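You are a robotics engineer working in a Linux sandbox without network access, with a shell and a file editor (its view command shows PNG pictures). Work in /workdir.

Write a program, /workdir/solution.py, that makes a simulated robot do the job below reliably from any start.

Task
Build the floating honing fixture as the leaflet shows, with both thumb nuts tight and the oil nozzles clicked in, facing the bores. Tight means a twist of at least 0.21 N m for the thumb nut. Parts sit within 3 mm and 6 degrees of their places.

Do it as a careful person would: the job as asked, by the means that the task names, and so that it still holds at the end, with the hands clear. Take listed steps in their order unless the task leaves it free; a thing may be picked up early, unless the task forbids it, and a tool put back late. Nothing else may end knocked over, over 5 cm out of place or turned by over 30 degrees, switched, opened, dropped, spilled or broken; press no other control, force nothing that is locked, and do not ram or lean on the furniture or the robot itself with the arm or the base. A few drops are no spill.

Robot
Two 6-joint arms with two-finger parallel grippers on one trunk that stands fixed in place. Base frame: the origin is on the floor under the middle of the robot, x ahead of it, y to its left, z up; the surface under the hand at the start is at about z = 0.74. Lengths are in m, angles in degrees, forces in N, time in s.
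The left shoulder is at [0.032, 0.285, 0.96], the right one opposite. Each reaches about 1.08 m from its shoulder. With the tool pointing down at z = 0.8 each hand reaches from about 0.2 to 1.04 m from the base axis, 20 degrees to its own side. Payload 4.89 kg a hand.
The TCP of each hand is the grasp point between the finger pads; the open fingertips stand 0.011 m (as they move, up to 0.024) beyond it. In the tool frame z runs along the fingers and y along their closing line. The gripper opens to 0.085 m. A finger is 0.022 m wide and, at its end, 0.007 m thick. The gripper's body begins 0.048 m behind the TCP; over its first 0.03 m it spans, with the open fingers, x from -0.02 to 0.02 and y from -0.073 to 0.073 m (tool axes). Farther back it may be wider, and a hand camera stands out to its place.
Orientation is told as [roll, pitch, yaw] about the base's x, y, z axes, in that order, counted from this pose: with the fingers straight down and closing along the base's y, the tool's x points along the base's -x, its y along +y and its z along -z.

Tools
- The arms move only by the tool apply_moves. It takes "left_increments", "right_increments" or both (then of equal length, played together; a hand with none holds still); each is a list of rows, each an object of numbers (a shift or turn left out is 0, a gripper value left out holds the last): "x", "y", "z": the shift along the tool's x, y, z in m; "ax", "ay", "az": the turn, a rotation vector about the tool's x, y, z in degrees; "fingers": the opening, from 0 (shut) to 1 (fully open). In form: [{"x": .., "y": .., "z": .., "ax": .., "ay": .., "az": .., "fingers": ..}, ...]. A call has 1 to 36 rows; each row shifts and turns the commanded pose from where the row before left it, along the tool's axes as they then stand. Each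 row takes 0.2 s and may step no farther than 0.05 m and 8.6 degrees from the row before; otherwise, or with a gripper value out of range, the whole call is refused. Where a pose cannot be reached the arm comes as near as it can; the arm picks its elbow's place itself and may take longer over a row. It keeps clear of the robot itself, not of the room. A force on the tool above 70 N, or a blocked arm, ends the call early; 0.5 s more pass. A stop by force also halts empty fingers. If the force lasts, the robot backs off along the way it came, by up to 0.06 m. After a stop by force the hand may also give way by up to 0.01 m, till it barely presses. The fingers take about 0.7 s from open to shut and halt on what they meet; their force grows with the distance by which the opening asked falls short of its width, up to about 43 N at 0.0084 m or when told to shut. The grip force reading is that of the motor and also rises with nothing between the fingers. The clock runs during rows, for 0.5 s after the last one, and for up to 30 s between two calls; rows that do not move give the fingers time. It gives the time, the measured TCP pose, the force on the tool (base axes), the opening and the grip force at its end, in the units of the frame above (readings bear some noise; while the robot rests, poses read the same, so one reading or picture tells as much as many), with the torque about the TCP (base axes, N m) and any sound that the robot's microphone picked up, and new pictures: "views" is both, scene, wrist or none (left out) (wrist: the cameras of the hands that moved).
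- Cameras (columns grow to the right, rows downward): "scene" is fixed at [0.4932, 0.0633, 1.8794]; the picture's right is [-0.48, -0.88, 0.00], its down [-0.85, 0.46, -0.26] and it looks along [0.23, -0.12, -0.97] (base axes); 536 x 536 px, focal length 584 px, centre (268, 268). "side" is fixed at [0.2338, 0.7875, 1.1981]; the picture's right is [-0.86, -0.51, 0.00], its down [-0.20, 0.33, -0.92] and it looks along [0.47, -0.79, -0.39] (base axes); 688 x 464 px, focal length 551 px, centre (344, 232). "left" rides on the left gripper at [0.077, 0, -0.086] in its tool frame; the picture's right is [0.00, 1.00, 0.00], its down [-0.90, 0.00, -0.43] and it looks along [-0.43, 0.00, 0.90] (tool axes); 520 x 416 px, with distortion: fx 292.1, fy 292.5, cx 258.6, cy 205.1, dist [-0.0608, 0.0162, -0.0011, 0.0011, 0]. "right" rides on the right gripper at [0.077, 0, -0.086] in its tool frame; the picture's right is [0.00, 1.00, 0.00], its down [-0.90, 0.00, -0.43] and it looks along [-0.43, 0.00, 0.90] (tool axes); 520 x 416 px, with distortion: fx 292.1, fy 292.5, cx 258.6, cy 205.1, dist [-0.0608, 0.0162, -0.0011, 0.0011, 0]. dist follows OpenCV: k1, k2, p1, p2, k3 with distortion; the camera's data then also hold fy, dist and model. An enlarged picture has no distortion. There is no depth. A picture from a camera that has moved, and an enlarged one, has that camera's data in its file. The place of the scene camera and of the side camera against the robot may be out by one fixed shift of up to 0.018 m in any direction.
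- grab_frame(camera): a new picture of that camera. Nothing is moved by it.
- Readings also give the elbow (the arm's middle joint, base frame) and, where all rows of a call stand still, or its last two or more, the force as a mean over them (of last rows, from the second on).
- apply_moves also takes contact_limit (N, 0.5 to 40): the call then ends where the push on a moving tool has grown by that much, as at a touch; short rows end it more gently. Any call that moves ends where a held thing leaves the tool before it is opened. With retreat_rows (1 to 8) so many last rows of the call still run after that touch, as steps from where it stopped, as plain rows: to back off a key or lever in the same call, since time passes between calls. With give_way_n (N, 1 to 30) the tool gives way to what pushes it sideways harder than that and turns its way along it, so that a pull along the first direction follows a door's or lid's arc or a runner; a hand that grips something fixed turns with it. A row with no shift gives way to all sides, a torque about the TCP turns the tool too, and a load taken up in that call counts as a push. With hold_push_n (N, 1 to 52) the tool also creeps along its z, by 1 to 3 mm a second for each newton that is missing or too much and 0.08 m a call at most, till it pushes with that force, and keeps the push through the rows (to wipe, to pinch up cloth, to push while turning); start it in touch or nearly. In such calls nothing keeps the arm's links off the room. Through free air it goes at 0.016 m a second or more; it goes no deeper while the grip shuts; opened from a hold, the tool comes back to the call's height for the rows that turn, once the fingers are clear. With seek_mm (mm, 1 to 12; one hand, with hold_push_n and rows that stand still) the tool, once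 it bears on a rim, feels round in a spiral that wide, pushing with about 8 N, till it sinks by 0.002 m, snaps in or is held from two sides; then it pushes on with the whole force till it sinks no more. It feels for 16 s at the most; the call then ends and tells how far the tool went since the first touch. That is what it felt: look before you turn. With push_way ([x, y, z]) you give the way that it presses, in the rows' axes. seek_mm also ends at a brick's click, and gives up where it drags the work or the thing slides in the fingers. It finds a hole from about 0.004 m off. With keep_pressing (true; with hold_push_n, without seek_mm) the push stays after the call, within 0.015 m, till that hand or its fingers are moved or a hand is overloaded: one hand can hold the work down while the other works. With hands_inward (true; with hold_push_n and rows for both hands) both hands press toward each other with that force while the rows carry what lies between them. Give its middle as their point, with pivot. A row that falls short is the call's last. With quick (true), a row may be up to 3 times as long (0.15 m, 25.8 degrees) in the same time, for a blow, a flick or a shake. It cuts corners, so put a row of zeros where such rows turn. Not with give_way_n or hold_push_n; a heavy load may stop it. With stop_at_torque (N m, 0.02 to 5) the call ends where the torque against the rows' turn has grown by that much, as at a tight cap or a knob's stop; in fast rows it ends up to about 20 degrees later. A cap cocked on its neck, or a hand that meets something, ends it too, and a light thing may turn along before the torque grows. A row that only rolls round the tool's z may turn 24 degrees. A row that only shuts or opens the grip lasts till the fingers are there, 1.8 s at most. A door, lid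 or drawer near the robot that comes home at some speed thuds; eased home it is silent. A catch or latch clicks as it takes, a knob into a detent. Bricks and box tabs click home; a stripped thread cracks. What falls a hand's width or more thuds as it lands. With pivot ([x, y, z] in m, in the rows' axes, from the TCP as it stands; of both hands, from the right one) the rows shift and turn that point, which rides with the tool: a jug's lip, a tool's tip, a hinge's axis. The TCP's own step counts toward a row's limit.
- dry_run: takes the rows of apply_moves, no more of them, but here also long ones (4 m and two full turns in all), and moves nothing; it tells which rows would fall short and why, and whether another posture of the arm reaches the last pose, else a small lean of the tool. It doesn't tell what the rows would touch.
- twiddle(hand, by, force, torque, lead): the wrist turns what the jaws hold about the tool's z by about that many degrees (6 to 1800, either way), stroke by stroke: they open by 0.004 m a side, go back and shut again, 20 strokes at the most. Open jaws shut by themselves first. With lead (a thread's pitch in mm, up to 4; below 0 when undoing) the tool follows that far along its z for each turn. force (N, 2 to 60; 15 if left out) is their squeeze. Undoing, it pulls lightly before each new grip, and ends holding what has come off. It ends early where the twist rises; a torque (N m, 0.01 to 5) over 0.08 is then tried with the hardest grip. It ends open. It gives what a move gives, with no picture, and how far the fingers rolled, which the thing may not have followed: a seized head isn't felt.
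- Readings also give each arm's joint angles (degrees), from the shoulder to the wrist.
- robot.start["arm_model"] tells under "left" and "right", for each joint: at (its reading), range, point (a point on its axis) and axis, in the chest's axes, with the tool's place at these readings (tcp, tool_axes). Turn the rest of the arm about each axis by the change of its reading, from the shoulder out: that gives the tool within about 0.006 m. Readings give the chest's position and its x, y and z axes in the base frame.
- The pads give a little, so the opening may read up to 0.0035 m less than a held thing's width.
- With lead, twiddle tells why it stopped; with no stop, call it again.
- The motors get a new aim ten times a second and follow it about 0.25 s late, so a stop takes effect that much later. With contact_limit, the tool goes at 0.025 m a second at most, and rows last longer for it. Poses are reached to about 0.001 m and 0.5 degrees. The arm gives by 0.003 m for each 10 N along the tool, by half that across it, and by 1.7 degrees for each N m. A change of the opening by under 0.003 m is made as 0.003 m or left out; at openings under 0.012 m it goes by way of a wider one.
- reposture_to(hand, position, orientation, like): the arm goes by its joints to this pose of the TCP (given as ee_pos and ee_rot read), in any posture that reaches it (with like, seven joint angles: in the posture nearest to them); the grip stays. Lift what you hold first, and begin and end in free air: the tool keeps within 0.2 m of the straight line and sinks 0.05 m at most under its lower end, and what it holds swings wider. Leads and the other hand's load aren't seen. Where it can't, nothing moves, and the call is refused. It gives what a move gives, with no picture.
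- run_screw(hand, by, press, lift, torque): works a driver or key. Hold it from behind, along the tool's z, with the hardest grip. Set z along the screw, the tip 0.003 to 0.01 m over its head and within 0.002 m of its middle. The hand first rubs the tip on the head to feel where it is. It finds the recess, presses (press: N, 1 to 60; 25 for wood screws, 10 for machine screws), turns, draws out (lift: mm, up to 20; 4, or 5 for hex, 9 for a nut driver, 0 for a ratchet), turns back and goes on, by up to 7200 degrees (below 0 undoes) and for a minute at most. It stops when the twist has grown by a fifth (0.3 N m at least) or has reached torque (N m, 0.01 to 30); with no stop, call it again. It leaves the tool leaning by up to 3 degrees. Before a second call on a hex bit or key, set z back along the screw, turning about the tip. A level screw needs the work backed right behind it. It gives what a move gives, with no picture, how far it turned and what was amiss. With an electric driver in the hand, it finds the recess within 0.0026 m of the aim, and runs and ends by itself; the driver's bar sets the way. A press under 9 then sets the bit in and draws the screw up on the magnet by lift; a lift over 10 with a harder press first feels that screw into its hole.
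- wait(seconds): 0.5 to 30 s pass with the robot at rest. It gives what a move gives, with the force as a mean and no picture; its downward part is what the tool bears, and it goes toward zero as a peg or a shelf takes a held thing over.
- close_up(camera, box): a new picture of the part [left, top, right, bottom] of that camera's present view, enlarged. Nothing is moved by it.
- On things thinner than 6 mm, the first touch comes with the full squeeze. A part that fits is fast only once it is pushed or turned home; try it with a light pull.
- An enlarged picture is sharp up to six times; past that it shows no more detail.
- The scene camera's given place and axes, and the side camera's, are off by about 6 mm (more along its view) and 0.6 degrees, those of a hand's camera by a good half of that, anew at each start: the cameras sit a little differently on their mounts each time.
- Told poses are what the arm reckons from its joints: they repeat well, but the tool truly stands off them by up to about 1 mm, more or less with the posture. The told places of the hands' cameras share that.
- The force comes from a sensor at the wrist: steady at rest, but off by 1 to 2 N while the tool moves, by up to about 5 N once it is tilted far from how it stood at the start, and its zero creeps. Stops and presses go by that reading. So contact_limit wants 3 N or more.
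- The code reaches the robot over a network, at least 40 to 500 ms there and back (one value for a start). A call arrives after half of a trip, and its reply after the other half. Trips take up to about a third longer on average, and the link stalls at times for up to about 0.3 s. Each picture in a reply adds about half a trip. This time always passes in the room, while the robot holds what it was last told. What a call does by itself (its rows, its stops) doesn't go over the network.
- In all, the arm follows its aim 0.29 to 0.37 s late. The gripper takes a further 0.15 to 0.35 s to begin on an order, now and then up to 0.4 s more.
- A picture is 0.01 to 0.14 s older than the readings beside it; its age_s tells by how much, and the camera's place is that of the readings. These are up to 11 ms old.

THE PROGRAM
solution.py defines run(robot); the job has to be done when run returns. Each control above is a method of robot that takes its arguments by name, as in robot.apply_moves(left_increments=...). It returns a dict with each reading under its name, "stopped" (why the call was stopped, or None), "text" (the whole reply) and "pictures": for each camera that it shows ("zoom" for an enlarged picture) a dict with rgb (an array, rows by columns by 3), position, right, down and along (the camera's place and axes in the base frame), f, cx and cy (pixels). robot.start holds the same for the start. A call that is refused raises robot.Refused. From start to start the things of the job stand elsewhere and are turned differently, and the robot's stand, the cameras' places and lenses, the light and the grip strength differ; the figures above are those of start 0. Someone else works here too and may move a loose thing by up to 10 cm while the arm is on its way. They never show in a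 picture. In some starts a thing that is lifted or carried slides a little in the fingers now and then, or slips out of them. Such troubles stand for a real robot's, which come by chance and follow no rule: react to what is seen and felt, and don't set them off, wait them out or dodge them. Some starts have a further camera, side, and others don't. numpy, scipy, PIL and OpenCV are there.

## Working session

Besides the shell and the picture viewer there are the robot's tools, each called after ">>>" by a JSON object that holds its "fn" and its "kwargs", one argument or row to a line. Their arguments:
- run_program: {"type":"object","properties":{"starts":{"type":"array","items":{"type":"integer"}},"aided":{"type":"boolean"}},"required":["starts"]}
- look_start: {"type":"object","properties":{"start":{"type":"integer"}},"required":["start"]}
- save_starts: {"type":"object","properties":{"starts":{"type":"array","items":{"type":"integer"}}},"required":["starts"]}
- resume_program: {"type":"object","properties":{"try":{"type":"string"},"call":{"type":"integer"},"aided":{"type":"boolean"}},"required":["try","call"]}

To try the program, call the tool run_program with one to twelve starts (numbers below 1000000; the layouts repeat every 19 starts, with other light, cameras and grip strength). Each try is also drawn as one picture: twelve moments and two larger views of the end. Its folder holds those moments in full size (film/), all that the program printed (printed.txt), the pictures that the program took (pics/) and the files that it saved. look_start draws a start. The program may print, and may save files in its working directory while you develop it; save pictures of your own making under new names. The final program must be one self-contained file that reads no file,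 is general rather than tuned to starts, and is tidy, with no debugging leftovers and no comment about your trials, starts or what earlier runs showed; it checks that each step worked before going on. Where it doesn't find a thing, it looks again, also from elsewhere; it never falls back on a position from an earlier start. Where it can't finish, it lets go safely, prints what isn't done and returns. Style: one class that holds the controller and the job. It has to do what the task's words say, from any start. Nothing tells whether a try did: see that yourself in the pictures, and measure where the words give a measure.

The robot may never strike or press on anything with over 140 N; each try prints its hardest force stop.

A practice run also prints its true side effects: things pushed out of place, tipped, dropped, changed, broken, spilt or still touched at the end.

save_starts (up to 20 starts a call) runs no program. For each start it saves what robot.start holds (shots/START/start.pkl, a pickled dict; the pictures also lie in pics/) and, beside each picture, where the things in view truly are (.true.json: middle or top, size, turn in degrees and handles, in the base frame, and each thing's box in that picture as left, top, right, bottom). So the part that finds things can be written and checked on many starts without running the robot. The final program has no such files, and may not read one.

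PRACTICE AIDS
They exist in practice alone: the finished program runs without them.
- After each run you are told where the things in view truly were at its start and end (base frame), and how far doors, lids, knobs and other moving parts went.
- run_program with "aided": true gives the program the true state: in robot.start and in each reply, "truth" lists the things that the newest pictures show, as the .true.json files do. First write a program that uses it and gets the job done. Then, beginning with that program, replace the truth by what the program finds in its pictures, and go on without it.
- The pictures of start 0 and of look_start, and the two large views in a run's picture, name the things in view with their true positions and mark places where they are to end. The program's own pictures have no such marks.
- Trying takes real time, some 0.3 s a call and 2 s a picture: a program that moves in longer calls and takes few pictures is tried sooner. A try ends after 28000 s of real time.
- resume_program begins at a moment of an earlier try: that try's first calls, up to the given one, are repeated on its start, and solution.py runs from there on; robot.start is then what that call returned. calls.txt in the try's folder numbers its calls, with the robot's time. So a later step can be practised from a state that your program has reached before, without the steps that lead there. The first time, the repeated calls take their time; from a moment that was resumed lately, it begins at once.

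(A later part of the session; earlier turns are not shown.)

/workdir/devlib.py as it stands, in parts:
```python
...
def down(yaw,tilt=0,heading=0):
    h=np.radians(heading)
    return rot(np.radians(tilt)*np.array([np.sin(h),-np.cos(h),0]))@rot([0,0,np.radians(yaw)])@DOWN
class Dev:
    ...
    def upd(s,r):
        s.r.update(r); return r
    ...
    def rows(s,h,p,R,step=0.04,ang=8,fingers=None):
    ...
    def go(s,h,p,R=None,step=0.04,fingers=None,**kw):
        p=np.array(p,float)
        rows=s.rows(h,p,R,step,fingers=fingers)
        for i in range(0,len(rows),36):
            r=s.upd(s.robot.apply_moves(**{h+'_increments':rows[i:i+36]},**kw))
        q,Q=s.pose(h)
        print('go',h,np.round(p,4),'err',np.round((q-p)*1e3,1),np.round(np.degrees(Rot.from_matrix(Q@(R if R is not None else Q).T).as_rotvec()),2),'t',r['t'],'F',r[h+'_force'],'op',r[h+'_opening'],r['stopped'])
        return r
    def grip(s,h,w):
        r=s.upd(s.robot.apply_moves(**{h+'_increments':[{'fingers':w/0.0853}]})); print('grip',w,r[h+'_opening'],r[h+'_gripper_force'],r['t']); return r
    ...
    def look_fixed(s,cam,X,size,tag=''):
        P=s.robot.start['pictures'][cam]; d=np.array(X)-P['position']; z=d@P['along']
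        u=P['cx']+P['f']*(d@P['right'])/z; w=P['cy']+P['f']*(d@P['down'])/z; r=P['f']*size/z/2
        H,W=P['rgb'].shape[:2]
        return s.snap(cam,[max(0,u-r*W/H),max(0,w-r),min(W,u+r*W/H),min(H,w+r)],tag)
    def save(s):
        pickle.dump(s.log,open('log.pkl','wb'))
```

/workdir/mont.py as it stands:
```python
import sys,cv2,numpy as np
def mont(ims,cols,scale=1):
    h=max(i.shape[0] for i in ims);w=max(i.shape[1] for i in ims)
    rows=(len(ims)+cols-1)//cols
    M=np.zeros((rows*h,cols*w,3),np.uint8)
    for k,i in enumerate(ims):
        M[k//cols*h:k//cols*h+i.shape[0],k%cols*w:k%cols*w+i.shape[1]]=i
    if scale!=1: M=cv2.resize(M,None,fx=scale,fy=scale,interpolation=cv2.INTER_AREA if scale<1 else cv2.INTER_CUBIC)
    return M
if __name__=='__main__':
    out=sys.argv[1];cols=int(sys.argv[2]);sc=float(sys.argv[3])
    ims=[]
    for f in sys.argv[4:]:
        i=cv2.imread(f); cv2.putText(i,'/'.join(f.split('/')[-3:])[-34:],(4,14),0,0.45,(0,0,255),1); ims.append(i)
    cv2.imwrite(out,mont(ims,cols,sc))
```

>>> {"fn": "run_program", "kwargs": {
  "starts": [10]
}}

```text
start 10: the program ran to its end; ended at 99 s after 80 calls; force stops 0; side effects: none; picture: runs/004_start10/film.png
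truly, at the start (base frame, m): bronze guide sleeve middle [0.98, -0.007, 0.749], turned -123.0 degrees; brass float ring middle [0.62, 0.19, 0.748], turned -31.0 degrees; black nest middle [0.788, 0.326, 0.749], turned -59.0 degrees; raw bushing middle [0.752, -0.235, 0.75], turned 38.0 degrees; spacer sleeve middle [0.824, -0.158, 0.761], turned 70.0 degrees; bronze guide sleeve middle [0.694, -0.094, 0.749], turned 4.0 degrees; brass float ring middle [0.896, 0.327, 0.748], turned 66.0 degrees; black nest middle [0.961, 0.425, 0.749], turned -40.0 degrees; raw bushing middle [1.065, -0.303, 0.75], turned -132.0 degrees; spacer sleeve middle [0.762, -0.135, 0.761], turned -166.0 degrees; blue clamp bridge middle [0.638, 0.171, 0.759], turned -28.0 degrees; thumb nut middle [0.892, -0.417, 0.75], turned -92.0 degrees; oil nozzle middle [0.729, -0.008, 0.745], turned -9.0 degrees; thumb nut middle [0.93, -0.36, 0.75], turned 5.0 degrees; oil nozzle middle [0.883, -0.27, 0.745], turned 44.0 degrees
truly, at the end (base frame, m): bronze guide sleeve middle [0.98, -0.007, 0.749], turned -123.0 degrees; brass float ring middle [0.62, 0.19, 0.748], turned -31.0 degrees; black nest middle [0.788, 0.326, 0.749], turned -59.0 degrees; raw bushing middle [0.752, -0.235, 0.75], turned 38.0 degrees; spacer sleeve middle [0.824, -0.158, 0.761], turned 70.0 degrees; bronze guide sleeve middle [0.694, -0.094, 0.749], turned 4.0 degrees; brass float ring middle [0.896, 0.327, 0.748], turned 66.0 degrees; black nest middle [0.961, 0.425, 0.749], turned -40.0 degrees; raw bushing middle [1.065, -0.303, 0.75], turned -132.0 degrees; spacer sleeve middle [0.762, -0.135, 0.761], turned -166.0 degrees; blue clamp bridge middle [0.638, 0.171, 0.759], turned -28.0 degrees; thumb nut middle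 [0.892, -0.417, 0.75], turned -92.0 degrees; oil nozzle middle [0.729, -0.008, 0.745], turned -9.0 degrees; thumb nut middle [0.93, -0.36, 0.75], turned 5.0 degrees; oil nozzle middle [0.883, -0.27, 0.745], turned 44.0 degrees
 [0.  0.6 0.2] [-0.1 -0.2  0.1] t 27.2 F [0.4, 0.3, 0.1] op 0.0853 None
go left [ 0.694 -0.094  0.859] err [-0.1  0.4  0.1] [-0.1  0.2 -0. ] t 30.3 F [0.2, 0.0, 0.4] op 0.0853 None
go left [ 0.729 -0.008  0.855] err [0.  0.1 0.8] [-0.1  0.2 -0.2] t 33.5 F [0.1, -0.2, -0.6] op 0.0853 None
go left [ 0.729 -0.008  0.855] err [ 0.3 -0.2 -0.3] [ 0.3 -0.   0. ] t 36.6 F [-0.2, -0.1, -0.4] op 0.0853 None
go left [0.638 0.171 0.869] err [-0.2 -0.6 -0.5] [-0.1 -0.4  0.2] t 40.0 F [0.1, -0.3, -0.3] op 0.0853 None
go left [0.638 0.171 0.869] err [ 0.   0.4 -0.5] [ 0.1 -0.  -0.2] t 43.1 F [0.1, 0.0, -0.2] op 0.0853 None
go left [0.788 0.326 0.859] err [ 0.1 -0.3 -1.9] [-0.2  0.2  0. ] t 46.2 F [0.0, -0.2, 0.4] op 0.0853 None
go left [0.788 0.326 0.859] err [ 0.1 -0.5  1.7] [-0.1 -0.1  0.2] t 49.4 F [-0.1, 0.4, -0.9] op 0.0853 None
go left [0.896 0.327 0.858] err [-0.4 -0.5 -0.1] [-0.1  0.  -0.2] t 52.5 F [0.1, -0.3, 0.1] op 0.0853 None
go left [0.896 0.327 0.858] err [-0.4  0.7  0. ] [0.2 0.  0.2] t 55.7 F [0.1, -0.1, -0.4] op 0.0853 None
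go left [0.6  0.4  0.95] err [0.2 0.3 0.1] [ 0.1 -0.  -0.4] t 58.8 F [0.0, -0.3, -0.3] op 0.0853 None
go right [ 0.752 -0.235  0.86 ] err [-0.1  0.1 -0.2] [-0.1  0.1  0. ] t 61.7 F [-0.3, 0.2, -0.1] op 0.0853 None
go right [ 0.752 -0.235  0.86 ] err [-0.1  0.3 -0.1] [0.1 0.1 0.1] t 64.8 F [-0.1, -0.2, -0.2] op 0.0853 None
go right [ 0.762 -0.135  0.871] err [ 0.5 -0.3  0. ] [-0.2 -0.1 -0.3] t 68.0 F [-0.3, -0.1, -0.1] op 0.0853 None
go right [ 0.762 -0.135  0.871] err [ 0.6 -0.2 -0.1] [ 0.2 -0.1  0.3] t 71.1 F [-0.2, 0.1, -0.2] op 0.0853 None
go right [ 0.892 -0.417  0.86 ] err [-0.2 -0.4 -0.4] [ 0.3  0.2 -0. ] t 74.3 F [0.2, 0.3, 0.2] op 0.0853 None
go right [ 0.892 -0.417  0.86 ] err [-0.4  0.  -0.6] [-0.2  0.  -0.1] t 77.5 F [-0.4, 0.3, -0.2] op 0.0853 None
go right [ 0.883 -0.27   0.855] err [ 0.2 -0.7  0.6] [-0.3 -0.   0.3] t 80.6 F [0.0, 0.2, -0.4] op 0.0853 None
go right [ 0.883 -0.27   0.855] err [-0.2  0.2  0. ] [-0.  -0.1  0. ] t 83.8 F [0.0, -0.2, -0.5] op 0.0853 None
go right [ 0.6  -0.4   0.95] err [-1.1  1.1 -1. ] [ 0.4  0.1 -0.4] t 86.9 F [0.1, -0.3, -0.3] op 0.0853 None
[ 0.5643 -0.8712  1.0671] [ 0.3142  0.9208 -0.2313]
go left [0.62 0.25 1.  ] err [0.  0.  0.3] [0.   0.   0.04] t 89.8 F [0.6, 0.2, 0.0] op 0.0853 None
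grip 0.085 0.0853 0.1 90.6
grip 0.05 0.0504 0.0 92.3
grip 0.02 0.0204 0.0 94.1
grip 0.0 0.0 32.0 95.5
go left [0.62 0.25 1.  ] err [0.2 0.3 0.8] [-0.1   0.    0.04] t 98.7 F [0.2, 0.9, 0.2] op 0.0 None
```

```bash
cd /workdir; head -12 runs/004_start10/printed.txt; cat > showlog.py <<'E'
import sys,pickle,cv2
from mont import mont
L=pickle.load(open(sys.argv[1]+'/log.pkl','rb'))
idx=eval(sys.argv[2]); ims=[]
for i in idx:
    im=L[i]['rgb'][:,:,::-1].copy(); cv2.putText(im,f"{i} {L[i]['tag']}",(4,14),0,0.5,(0,0,255),1); ims.append(im)
cv2.imwrite(sys.argv[4] if len(sys.argv)>4 else 'v/a.png',mont(ims,int(sys.argv[3])))
print(len(L))
E
python3 showlog.py runs/004_start10 "[0,1,3,5,7,11,12,13,14]" 3; python3 showlog.py runs/004_start10 "[15,17,19,21,22,23,24,25,27,29,30,31]" 3 v/b.png
```

```text
/workdir/runs/004_start10
go right [ 0.5  -0.45  1.05] err [-0.5  0.2  0.3] [ 0.1 -0.1  0. ] t 1.8 F [-0.4, 0.5, 0.3] op 0.0853 None
go left [0.825 0.    0.918] err [1.1 1.6 0.3] [0. 0. 0.] t 5.4 F [0.2, 0.2, -0.3] op 0.0853 None
go left [0.825 0.    0.918] err [ 0.1 -0.5 -0.3] [0. 0. 0.] t 8.0 F [0.1, 0.1, -0.3] op 0.0853 None
go left [0.825 0.    0.918] err [ 0.1 -0.7  0.1] [-0.14  0.04  0.1 ] t 11.9 F [0.1, -0.1, -0.1] op 0.0853 None
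go left [0.825 0.    0.918] err [-0.1 -0.9 -0.4] [ 0.09  0.05 -0.2 ] t 18.3 F [-0.2, 0.1, 0.0] op 0.0853 None
go left [0.825 0.    0.918] err [ 0.3  1.1 -0.6] [-3.00e-02  1.00e-01 -8.44e+01] t 20.3 F [0.1, -0.2, 0.2] op 0.0853 None
go left [0.855 0.    0.868] err [-0.5 -0.7 -0.4] [-0.1 -0.1 -0.1] t 25.1 F [-0.3, 0.0, 0.5] op 0.0853 None
go left [ 0.694 -0.094  0.859] err [0.  0.6 0.2] [-0.1 -0.2  0.1] t 27.2 F [0.4, 0.3, 0.1] op 0.0853 None
go left [ 0.694 -0.094  0.859] err [-0.1  0.4  0.1] [-0.1  0.2 -0. ] t 30.3 F [0.2, 0.0, 0.4] op 0.0853 None
go left [ 0.729 -0.008  0.855] err [0.  0.1 0.8] [-0.1  0.2 -0.2] t 33.5 F [0.1, -0.2, -0.6] op 0.0853 None
go left [ 0.729 -0.008  0.855] err [ 0.3 -0.2 -0.3] [ 0.3 -0.   0. ] t 36.6 F [-0.2, -0.1, -0.4] op 0.0853 None
47
47
```

View /workdir/v/a.png

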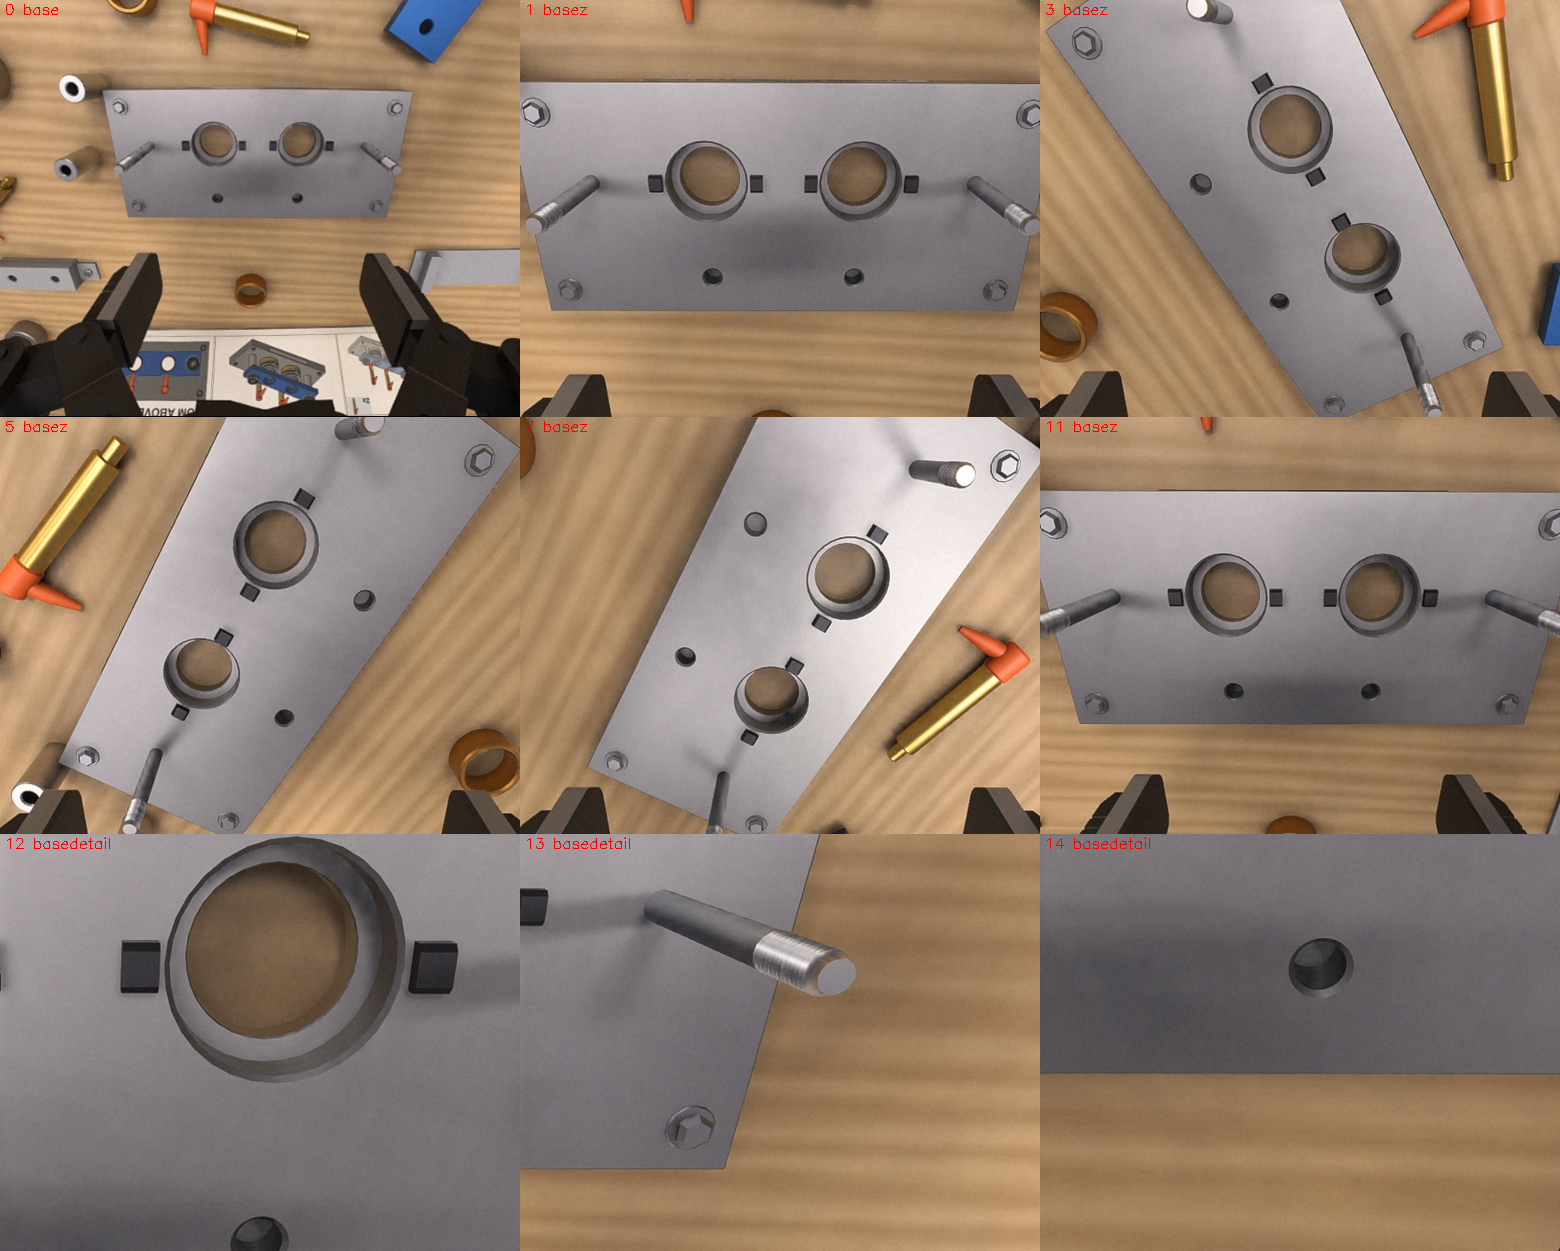

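View /workdir/v/b.png

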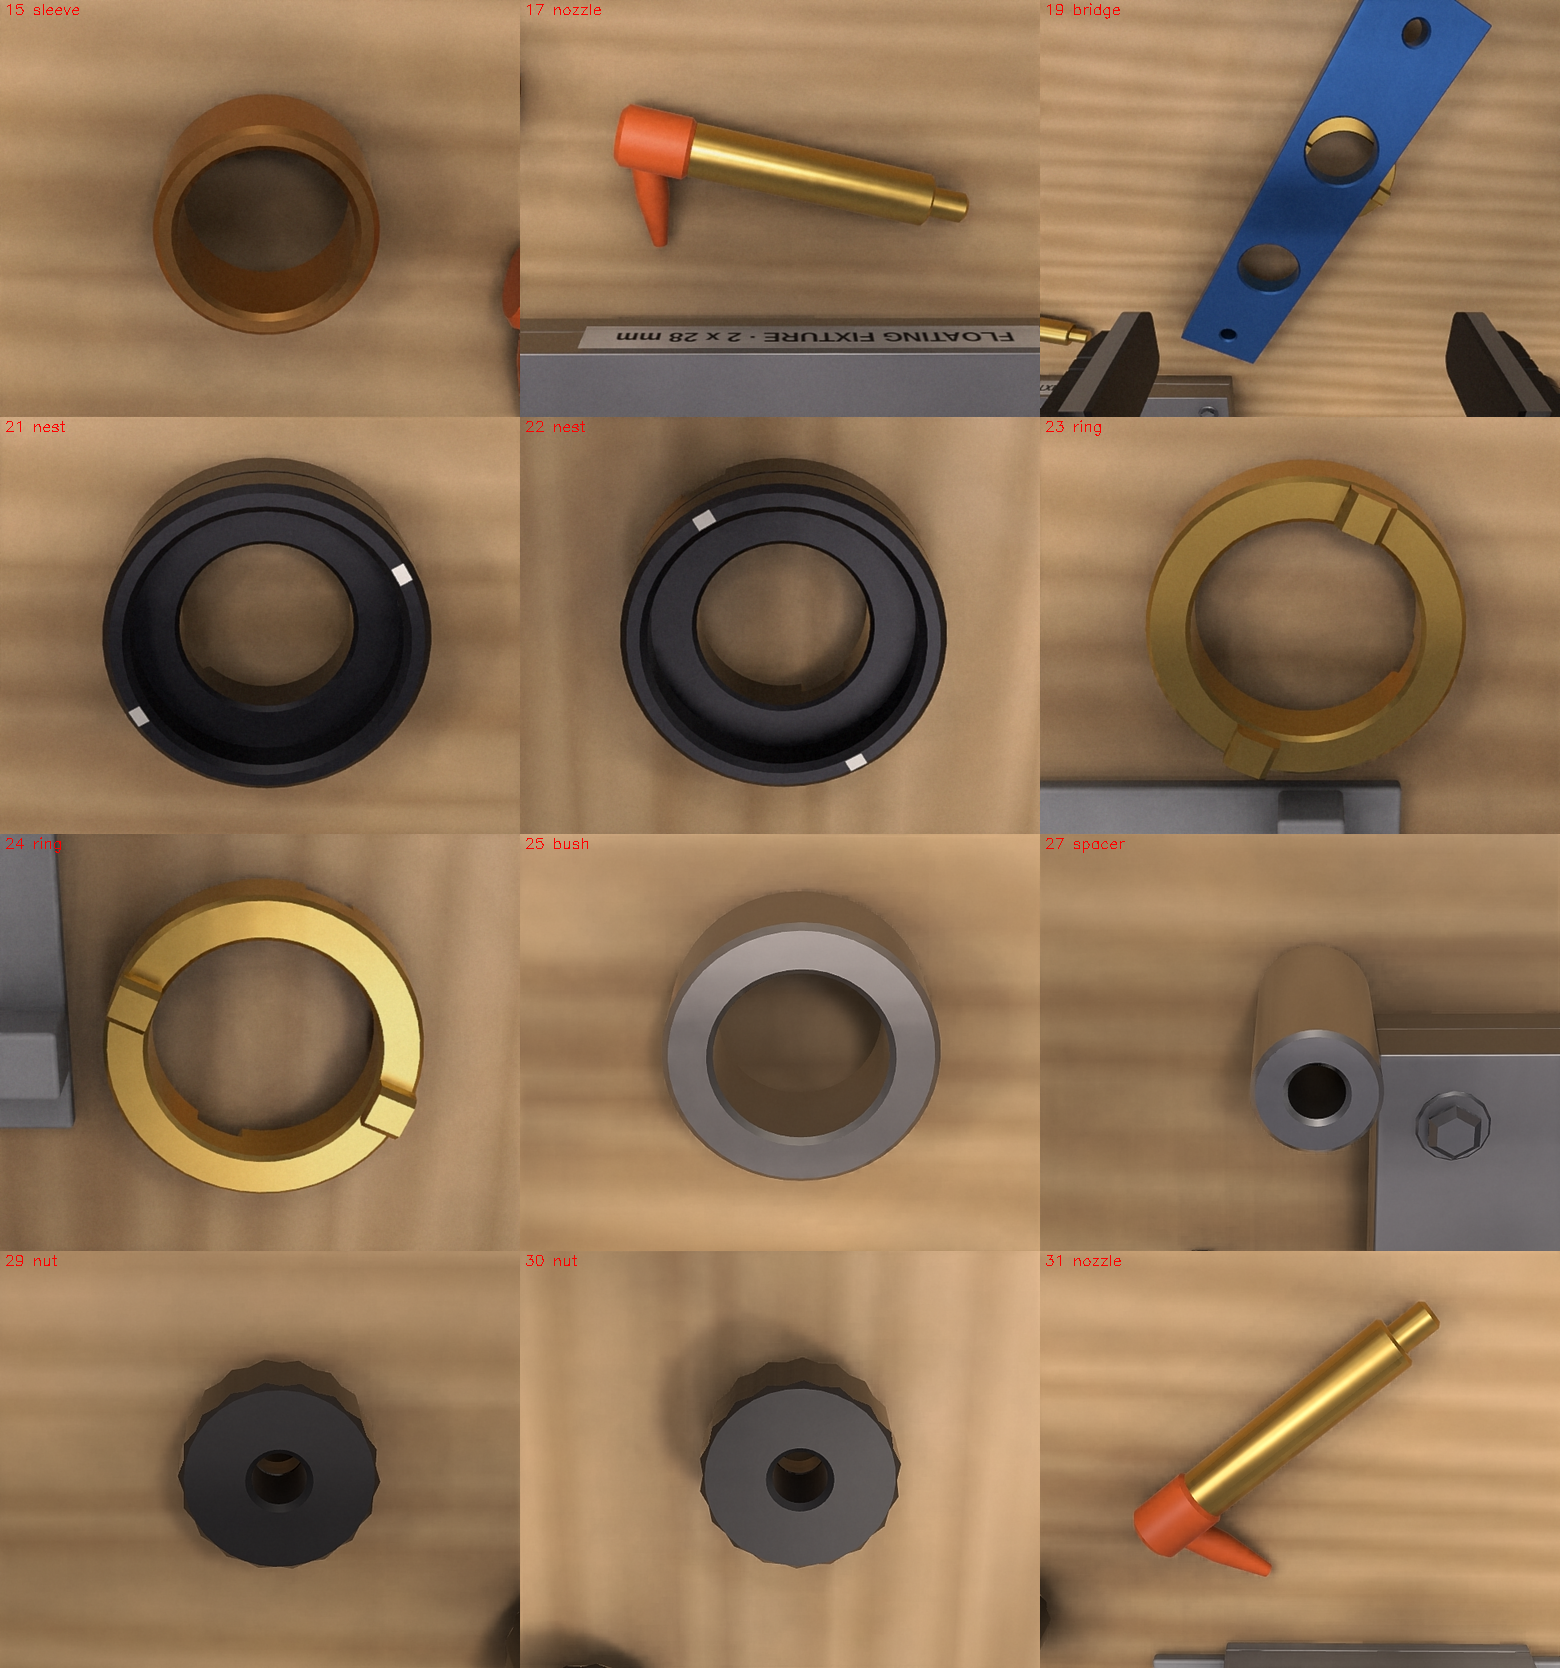

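```bash
cd /workdir; python3 showlog.py runs/004_start10 "[33,35,37,39,41,36,38,40]" 3; python3 showlog.py runs/004_start10 "[42,43,44,45,46]" 3 v/b.png
```

```text
47
47
```

View /workdir/v/a.png

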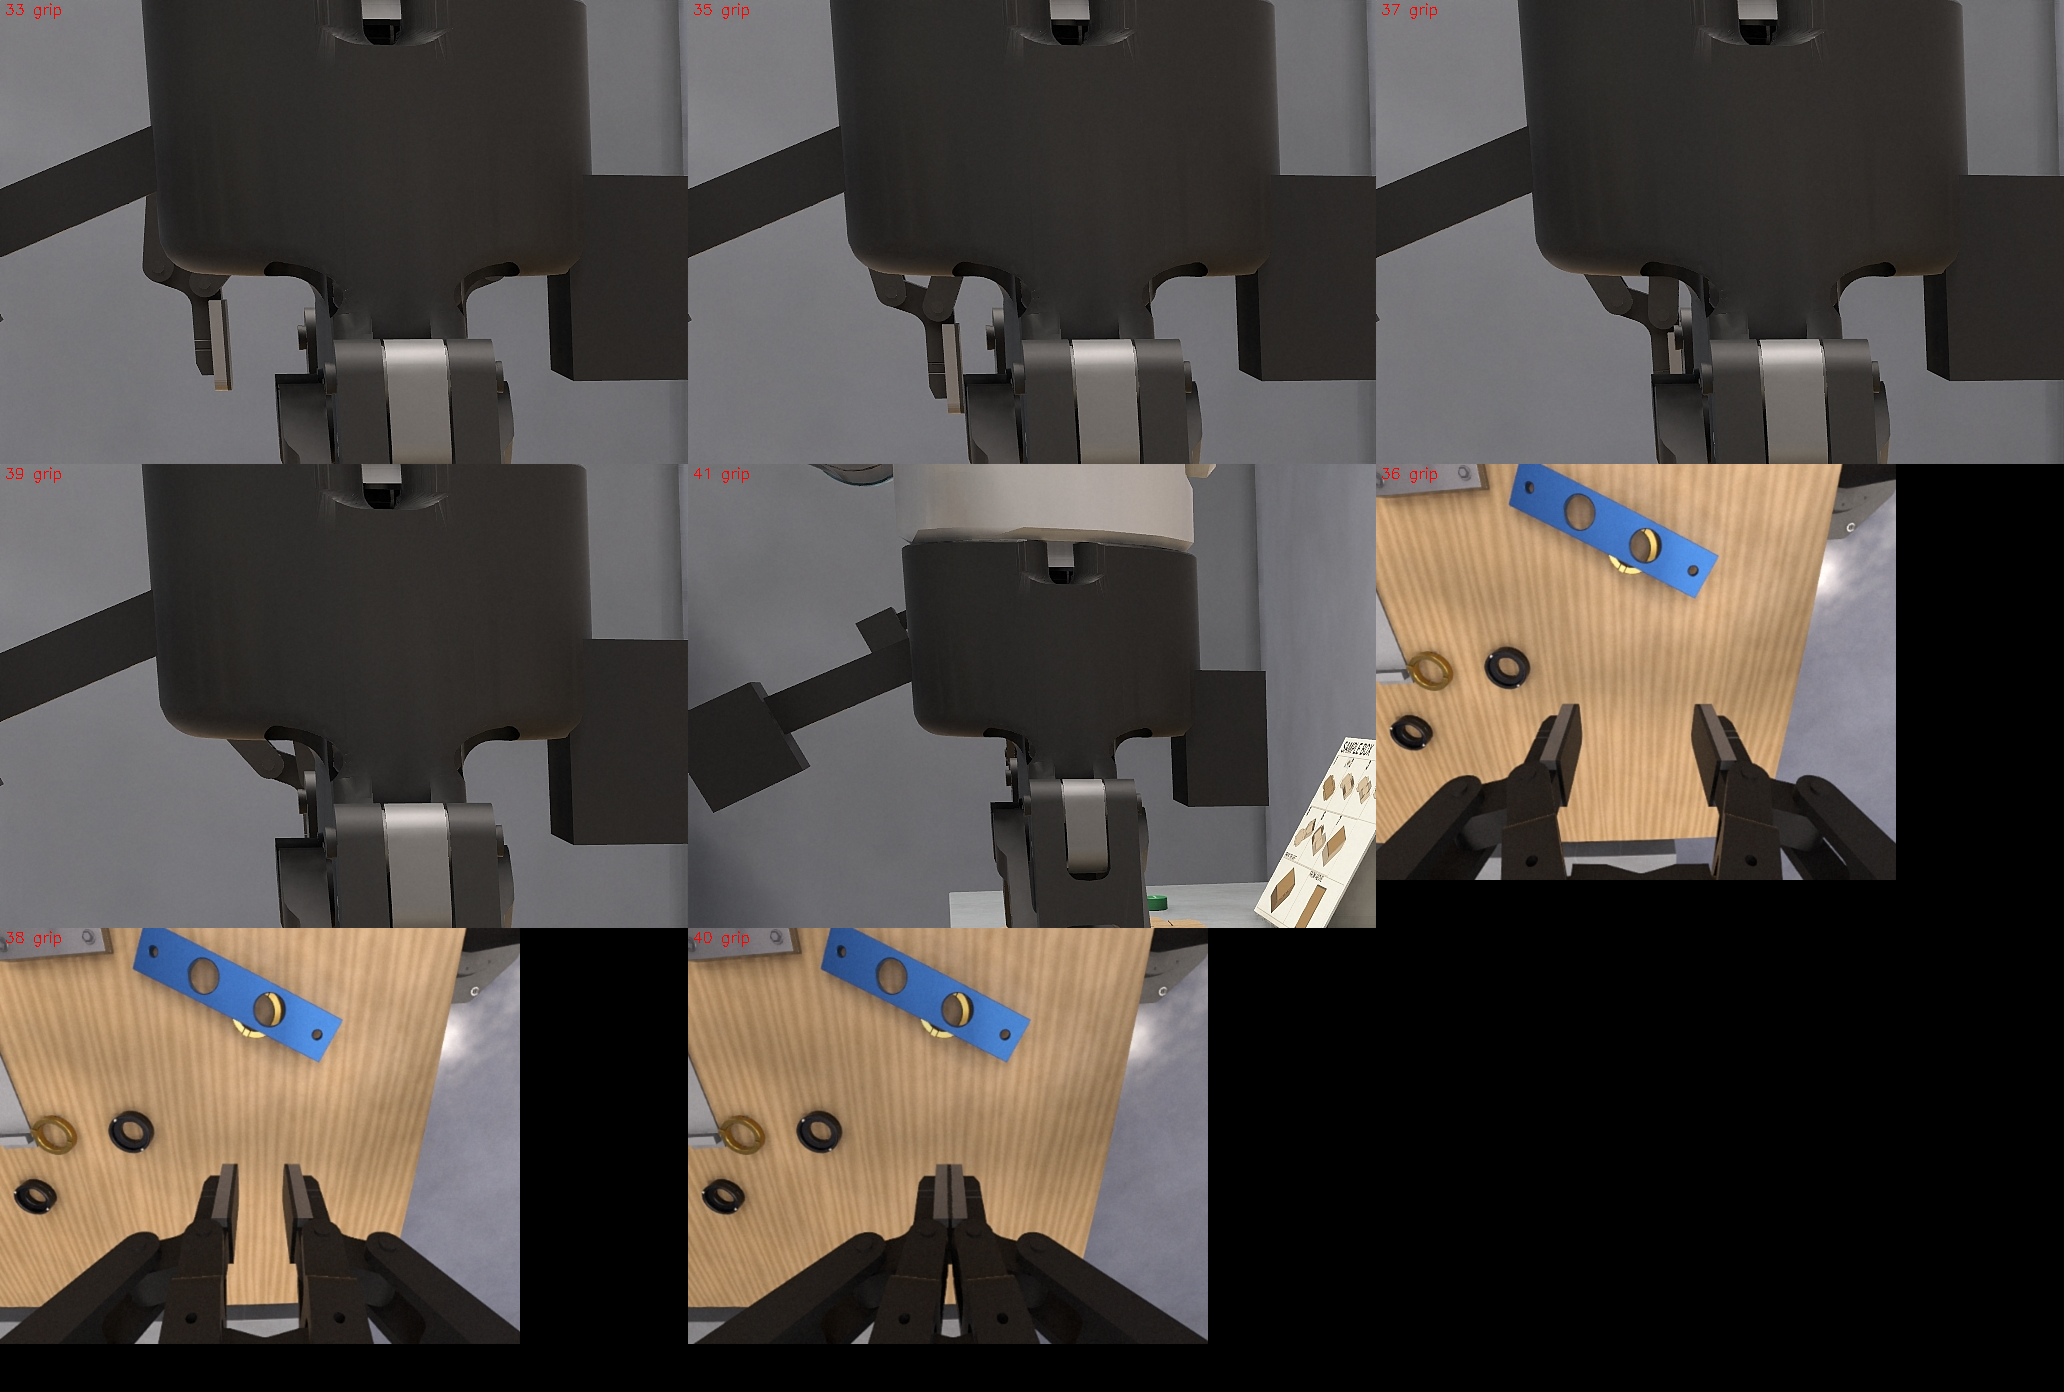

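View /workdir/v/b.png

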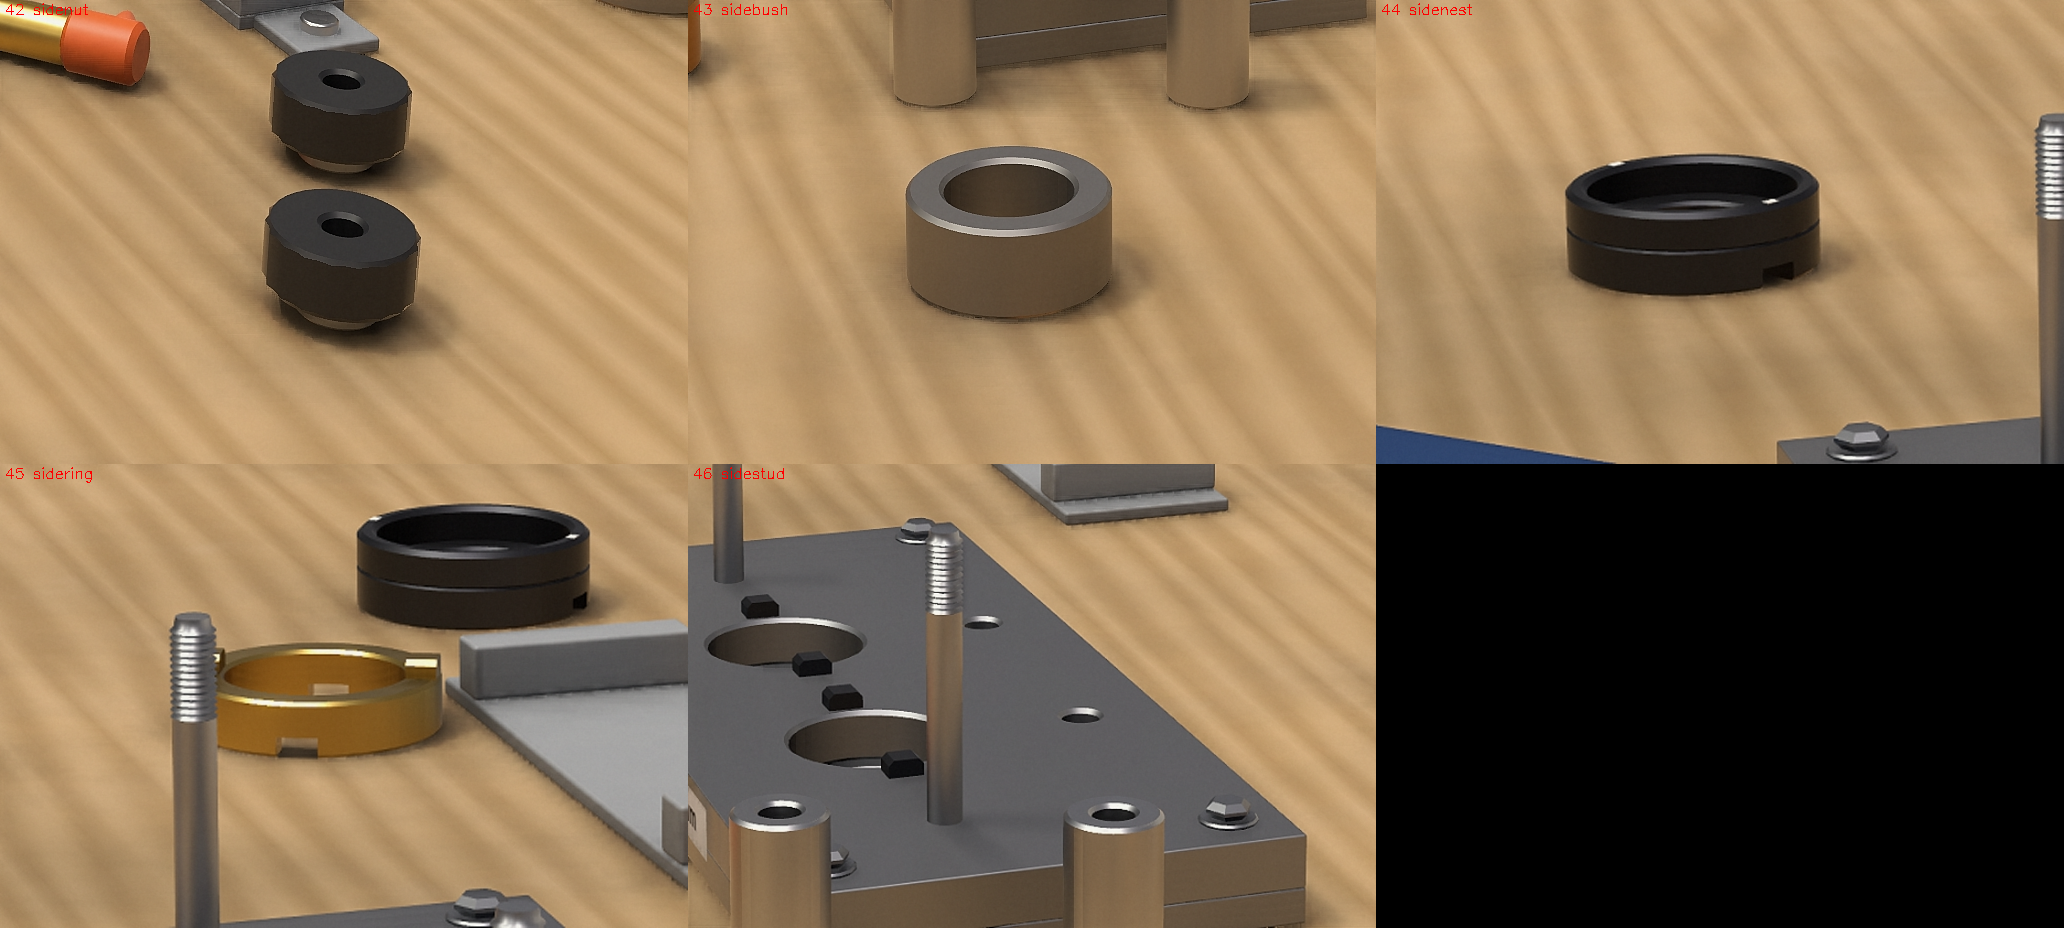

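```bash
cd /workdir; cat > solution.py <<'E'
import sys,os; sys.path.insert(0,'/workdir')
import numpy as np
from devlib import *
def run(robot):
    d=Dev(robot)
    def P(r,tag=''): d.upd(r); print(tag,r['t'],r['left_ee_pos'],r['left_ee_rot'],r['left_force'],r['left_torque'],r['left_opening'],r['left_gripper_force'],r['stopped'])
    def mv(rows,tag='',**k):
        r=robot.apply_moves(left_increments=rows,**k); P(r,tag); return r
    d.go('right',[0.35,-0.35,1.2],down(0))
    S=robot.start['pictures']['side']
    X=np.array([0.72,-0.05,1.0]); v=X-S['position']; yaw=np.degrees(np.arctan2(v[1],v[0]))
    d.go('left',X,down(yaw))
    for w in (0.085,0.05,0.0):
        d.grip('left',w); d.look_fixed('side',X+[0,0,0.04],0.16,'grip')
    d.go('left',X,down(yaw-np.sign(yaw)*90)); d.look_fixed('side',X+[0,0,0.07],0.22,'grip')
    d.go('left',[0.55,0.35,0.9],down(0))
    for i in range(3): P(robot.wait(seconds=0.5),'wait')
    for i in range(2): mv([{}],'zero')
    mv([{'z':0.04}]*2,'down80')
    for i in range(2): P(robot.wait(seconds=0.5),'wait')
    for i in range(4): mv([{'x':-0.0003}],'x+0.3')
    mv([{'y':0.04}]*2+[{}]*2,'y80')
    P(robot.wait(seconds=0.5),'wait')
    mv([{'y':-0.04}]*2+[{}]*2,'y-80')
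    P(robot.wait(seconds=0.5),'wait')
    mv([{'az':20}]*3,'az60')
    P(robot.wait(seconds=0.5),'wait')
    mv([{'az':-20}]*3,'az-60')
    P(robot.wait(seconds=0.5),'wait')
    r=mv([{'z':0.02}]*4,'touch',contact_limit=4); print(r['text'])
    P(robot.wait(seconds=0.5),'wait')
    mv([{}],'zero')
    mv([{'z':-0.005}],'up5')
    r=mv([{'z':0.001}]*10,'touch slow',contact_limit=4)
    mv([{'z':-0.005}],'up5')
    r=mv([{}]*10,'push',hold_push_n=10); print(r['text'])
    P(robot.wait(seconds=0.5),'wait')
    mv([{'z':-0.005}],'up5')
    mv([{'z':-0.04}]*2,'up80')
    d.grip('left',0.054)
    r=mv([{'z':0.03}]*3+[{'z':0.002}]*10,'touch54',contact_limit=4)
    mv([{'z':-0.04}]*3,'up120')
    for tgt,t in (([1.05,0.45,0.85],30),([1.09,0.45,0.80],45),([1.11,0.45,0.79],50),([1.13,0.45,0.79],55)):
        r=robot.dry_run(left_increments=d.rows('left',np.array(tgt),down(0,t))); print(r['text'])
        d.go('left',tgt,down(0,t)); print(d.r['left_joint angles']); P(robot.wait(seconds=0.5),'wait')
    d.go('left',[0.8,0.45,0.95],down(0,0))
    d.save()
E
```

```text
(no output)
```

>>> {"fn": "run_program", "kwargs": {
  "starts": [10]
}}

```text
start 10: the program ran to its end; ended at 72 s after 57 calls; force stops 0; side effects: none; picture: runs/005_start10/film.png
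truly, at the start (base frame, m): bronze guide sleeve middle [0.98, -0.007, 0.749], turned -123.0 degrees; brass float ring middle [0.62, 0.19, 0.748], turned -31.0 degrees; black nest middle [0.788, 0.326, 0.749], turned -59.0 degrees; raw bushing middle [0.752, -0.235, 0.75], turned 38.0 degrees; spacer sleeve middle [0.824, -0.158, 0.761], turned 70.0 degrees; bronze guide sleeve middle [0.694, -0.094, 0.749], turned 4.0 degrees; brass float ring middle [0.896, 0.327, 0.748], turned 66.0 degrees; black nest middle [0.961, 0.425, 0.749], turned -40.0 degrees; raw bushing middle [1.065, -0.303, 0.75], turned -132.0 degrees; spacer sleeve middle [0.762, -0.135, 0.761], turned -166.0 degrees; blue clamp bridge middle [0.638, 0.171, 0.759], turned -28.0 degrees; thumb nut middle [0.892, -0.417, 0.75], turned -92.0 degrees; oil nozzle middle [0.729, -0.008, 0.745], turned -9.0 degrees; thumb nut middle [0.93, -0.36, 0.75], turned 5.0 degrees; oil nozzle middle [0.883, -0.27, 0.745], turned 44.0 degrees
truly, at the end (base frame, m): bronze guide sleeve middle [0.98, -0.007, 0.749], turned -123.0 degrees; brass float ring middle [0.62, 0.19, 0.748], turned -31.0 degrees; black nest middle [0.788, 0.326, 0.749], turned -59.0 degrees; raw bushing middle [0.752, -0.235, 0.75], turned 38.0 degrees; spacer sleeve middle [0.824, -0.158, 0.761], turned 70.0 degrees; bronze guide sleeve middle [0.694, -0.094, 0.749], turned 4.0 degrees; brass float ring middle [0.896, 0.327, 0.748], turned 66.0 degrees; black nest middle [0.961, 0.425, 0.749], turned -40.0 degrees; raw bushing middle [1.065, -0.303, 0.75], turned -132.0 degrees; spacer sleeve middle [0.762, -0.135, 0.761], turned -166.0 degrees; blue clamp bridge middle [0.638, 0.171, 0.759], turned -28.0 degrees; thumb nut middle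 [0.892, -0.417, 0.75], turned -92.0 degrees; oil nozzle middle [0.729, -0.008, 0.745], turned -9.0 degrees; thumb nut middle [0.93, -0.36, 0.75], turned 5.0 degrees; oil nozzle middle [0.883, -0.27, 0.745], turned 44.0 degrees
 [-7.6, 25.3, 0.0, 124.4, 149.9, 90.0, -7.7]
left_elbow: [0.241, 0.437, 1.3443]
right_ee_pos: [0.3499, -0.3497, 1.1998]
right_ee_rot: [0.0, 0.0, 0.0]
right_force: [-0.3, 0.1, 0.1]
right_mean force: [-0.3, 0.08, -0.01]
right_torque: [0.0, -0.05, 0.01]
right_opening: 0.0853
right_gripper_force: 0.0
right_joint angles: [-13.0, -29.4, 0.0, 102.9, 73.5, 90.0, -13.0]
right_elbow: [-0.1421, -0.3659, 1.33]
left joints allow a turn about the tool's z of: [160.0, -180.0]
chest position: [-0.0003, 0.0, 0.96]
chest axes: [[1.0, 0.0, 0.0003], [0.0, 1.0, 0.0001], [-0.0003, -0.0001, 1.0]]
wait 49.5 [0.5528, 0.3507, 0.7637] [0.1, -0.1, -0.1] [-2.3, -0.4, 11.2] [0.03, 0.15, 0.0] 0.0 33.2 None
up5 50.4 [0.5528, 0.3507, 0.7648] [0.0, -0.2, -0.1] [0.2, -0.2, 0.0] [0.02, 0.04, 0.0] 0.0 33.9 None
up80 51.5 [0.5529, 0.3506, 0.8449] [0.1, -0.3, -0.1] [0.1, 0.1, -0.5] [0.0, 0.02, 0.0] 0.0 33.5 None
grip 0.054 0.0544 0.1 53.2
touch54 57.6 [0.5532, 0.3506, 0.7601] [0.0, -0.2, -0.1] [0.8, -0.5, 1.0] [0.04, 0.08, 0.01] 0.0544 0.0 stopped in row 4 (left hand): the force on the tool changed by as much as was asked; the commanded pose now lies on the row's line, as far along as the tool got
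up120 58.8 [0.5522, 0.3503, 0.8805] [0.1, -0.3, -0.1] [0.3, -0.5, -0.3] [0.08, 0.06, -0.01] 0.0544 0.1 None
every row is in reach
go left [1.05 0.45 0.85] err [-0.1  0.2 -1.2] [ 0.09  0.3  -0.15] t 62.1 F [1.0, -0.1, 1.0] op 0.0544 None
[-10.8, 68.5, 0.0, 37.2, 134.9, 84.7, -9.6]
wait 63.2 [1.0499, 0.4503, 0.8485] [0.2, -30.0, -0.2] [0.9, 0.2, 1.0] [-0.05, 0.2, -0.02] 0.0544 0.0 None
every row is in reach
go left [1.09 0.45 0.8 ] err [-0.2 -0.3 -0.5] [-0.35  0.2  -0.05] t 64.5 F [1.1, 0.0, 1.1] op 0.0544 None
[-11.0, 77.6, 0.0, 34.8, 156.6, 82.0, -7.7]
wait 65.5 [1.0898, 0.4495, 0.7998] [-0.5, -44.9, 0.3] [1.4, 0.1, 1.0] [-0.01, 0.3, -0.01] 0.0544 0.0 None
every row is in reach
go left [1.11 0.45 0.79] err [0.  0.5 0.2] [ 0.32  0.3  -0.12] t 66.6 F [1.7, -0.2, 0.8] op 0.0544 None
[-10.9, 83.7, 0.0, 26.5, 159.5, 81.9, -7.4]
wait 67.6 [1.11, 0.4504, 0.7904] [0.5, -49.8, -0.5] [1.3, -0.5, 0.6] [0.05, 0.23, 0.03] 0.0544 0.1 None
every row is in reach
go left [1.13 0.45 0.79] err [ 0.2 -0.4 -0.2] [-0.11 -0.1   0.24] t 68.5 F [1.0, -0.1, 1.3] op 0.0544 None
[-10.7, 91.9, 0.0, 12.8, 159.4, 81.4, -5.9]
wait 69.6 [1.1301, 0.4496, 0.7901] [-0.2, -55.3, 0.4] [0.9, -0.6, 1.1] [0.03, 0.24, 0.05] 0.0544 0.0 None
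go left [0.8  0.45 0.95] err [ 0.   0.4 -0.2] [-0.2 -0.2  0.2] t 72.3 F [0.6, 0.1, -0.5] op 0.0544 None
```

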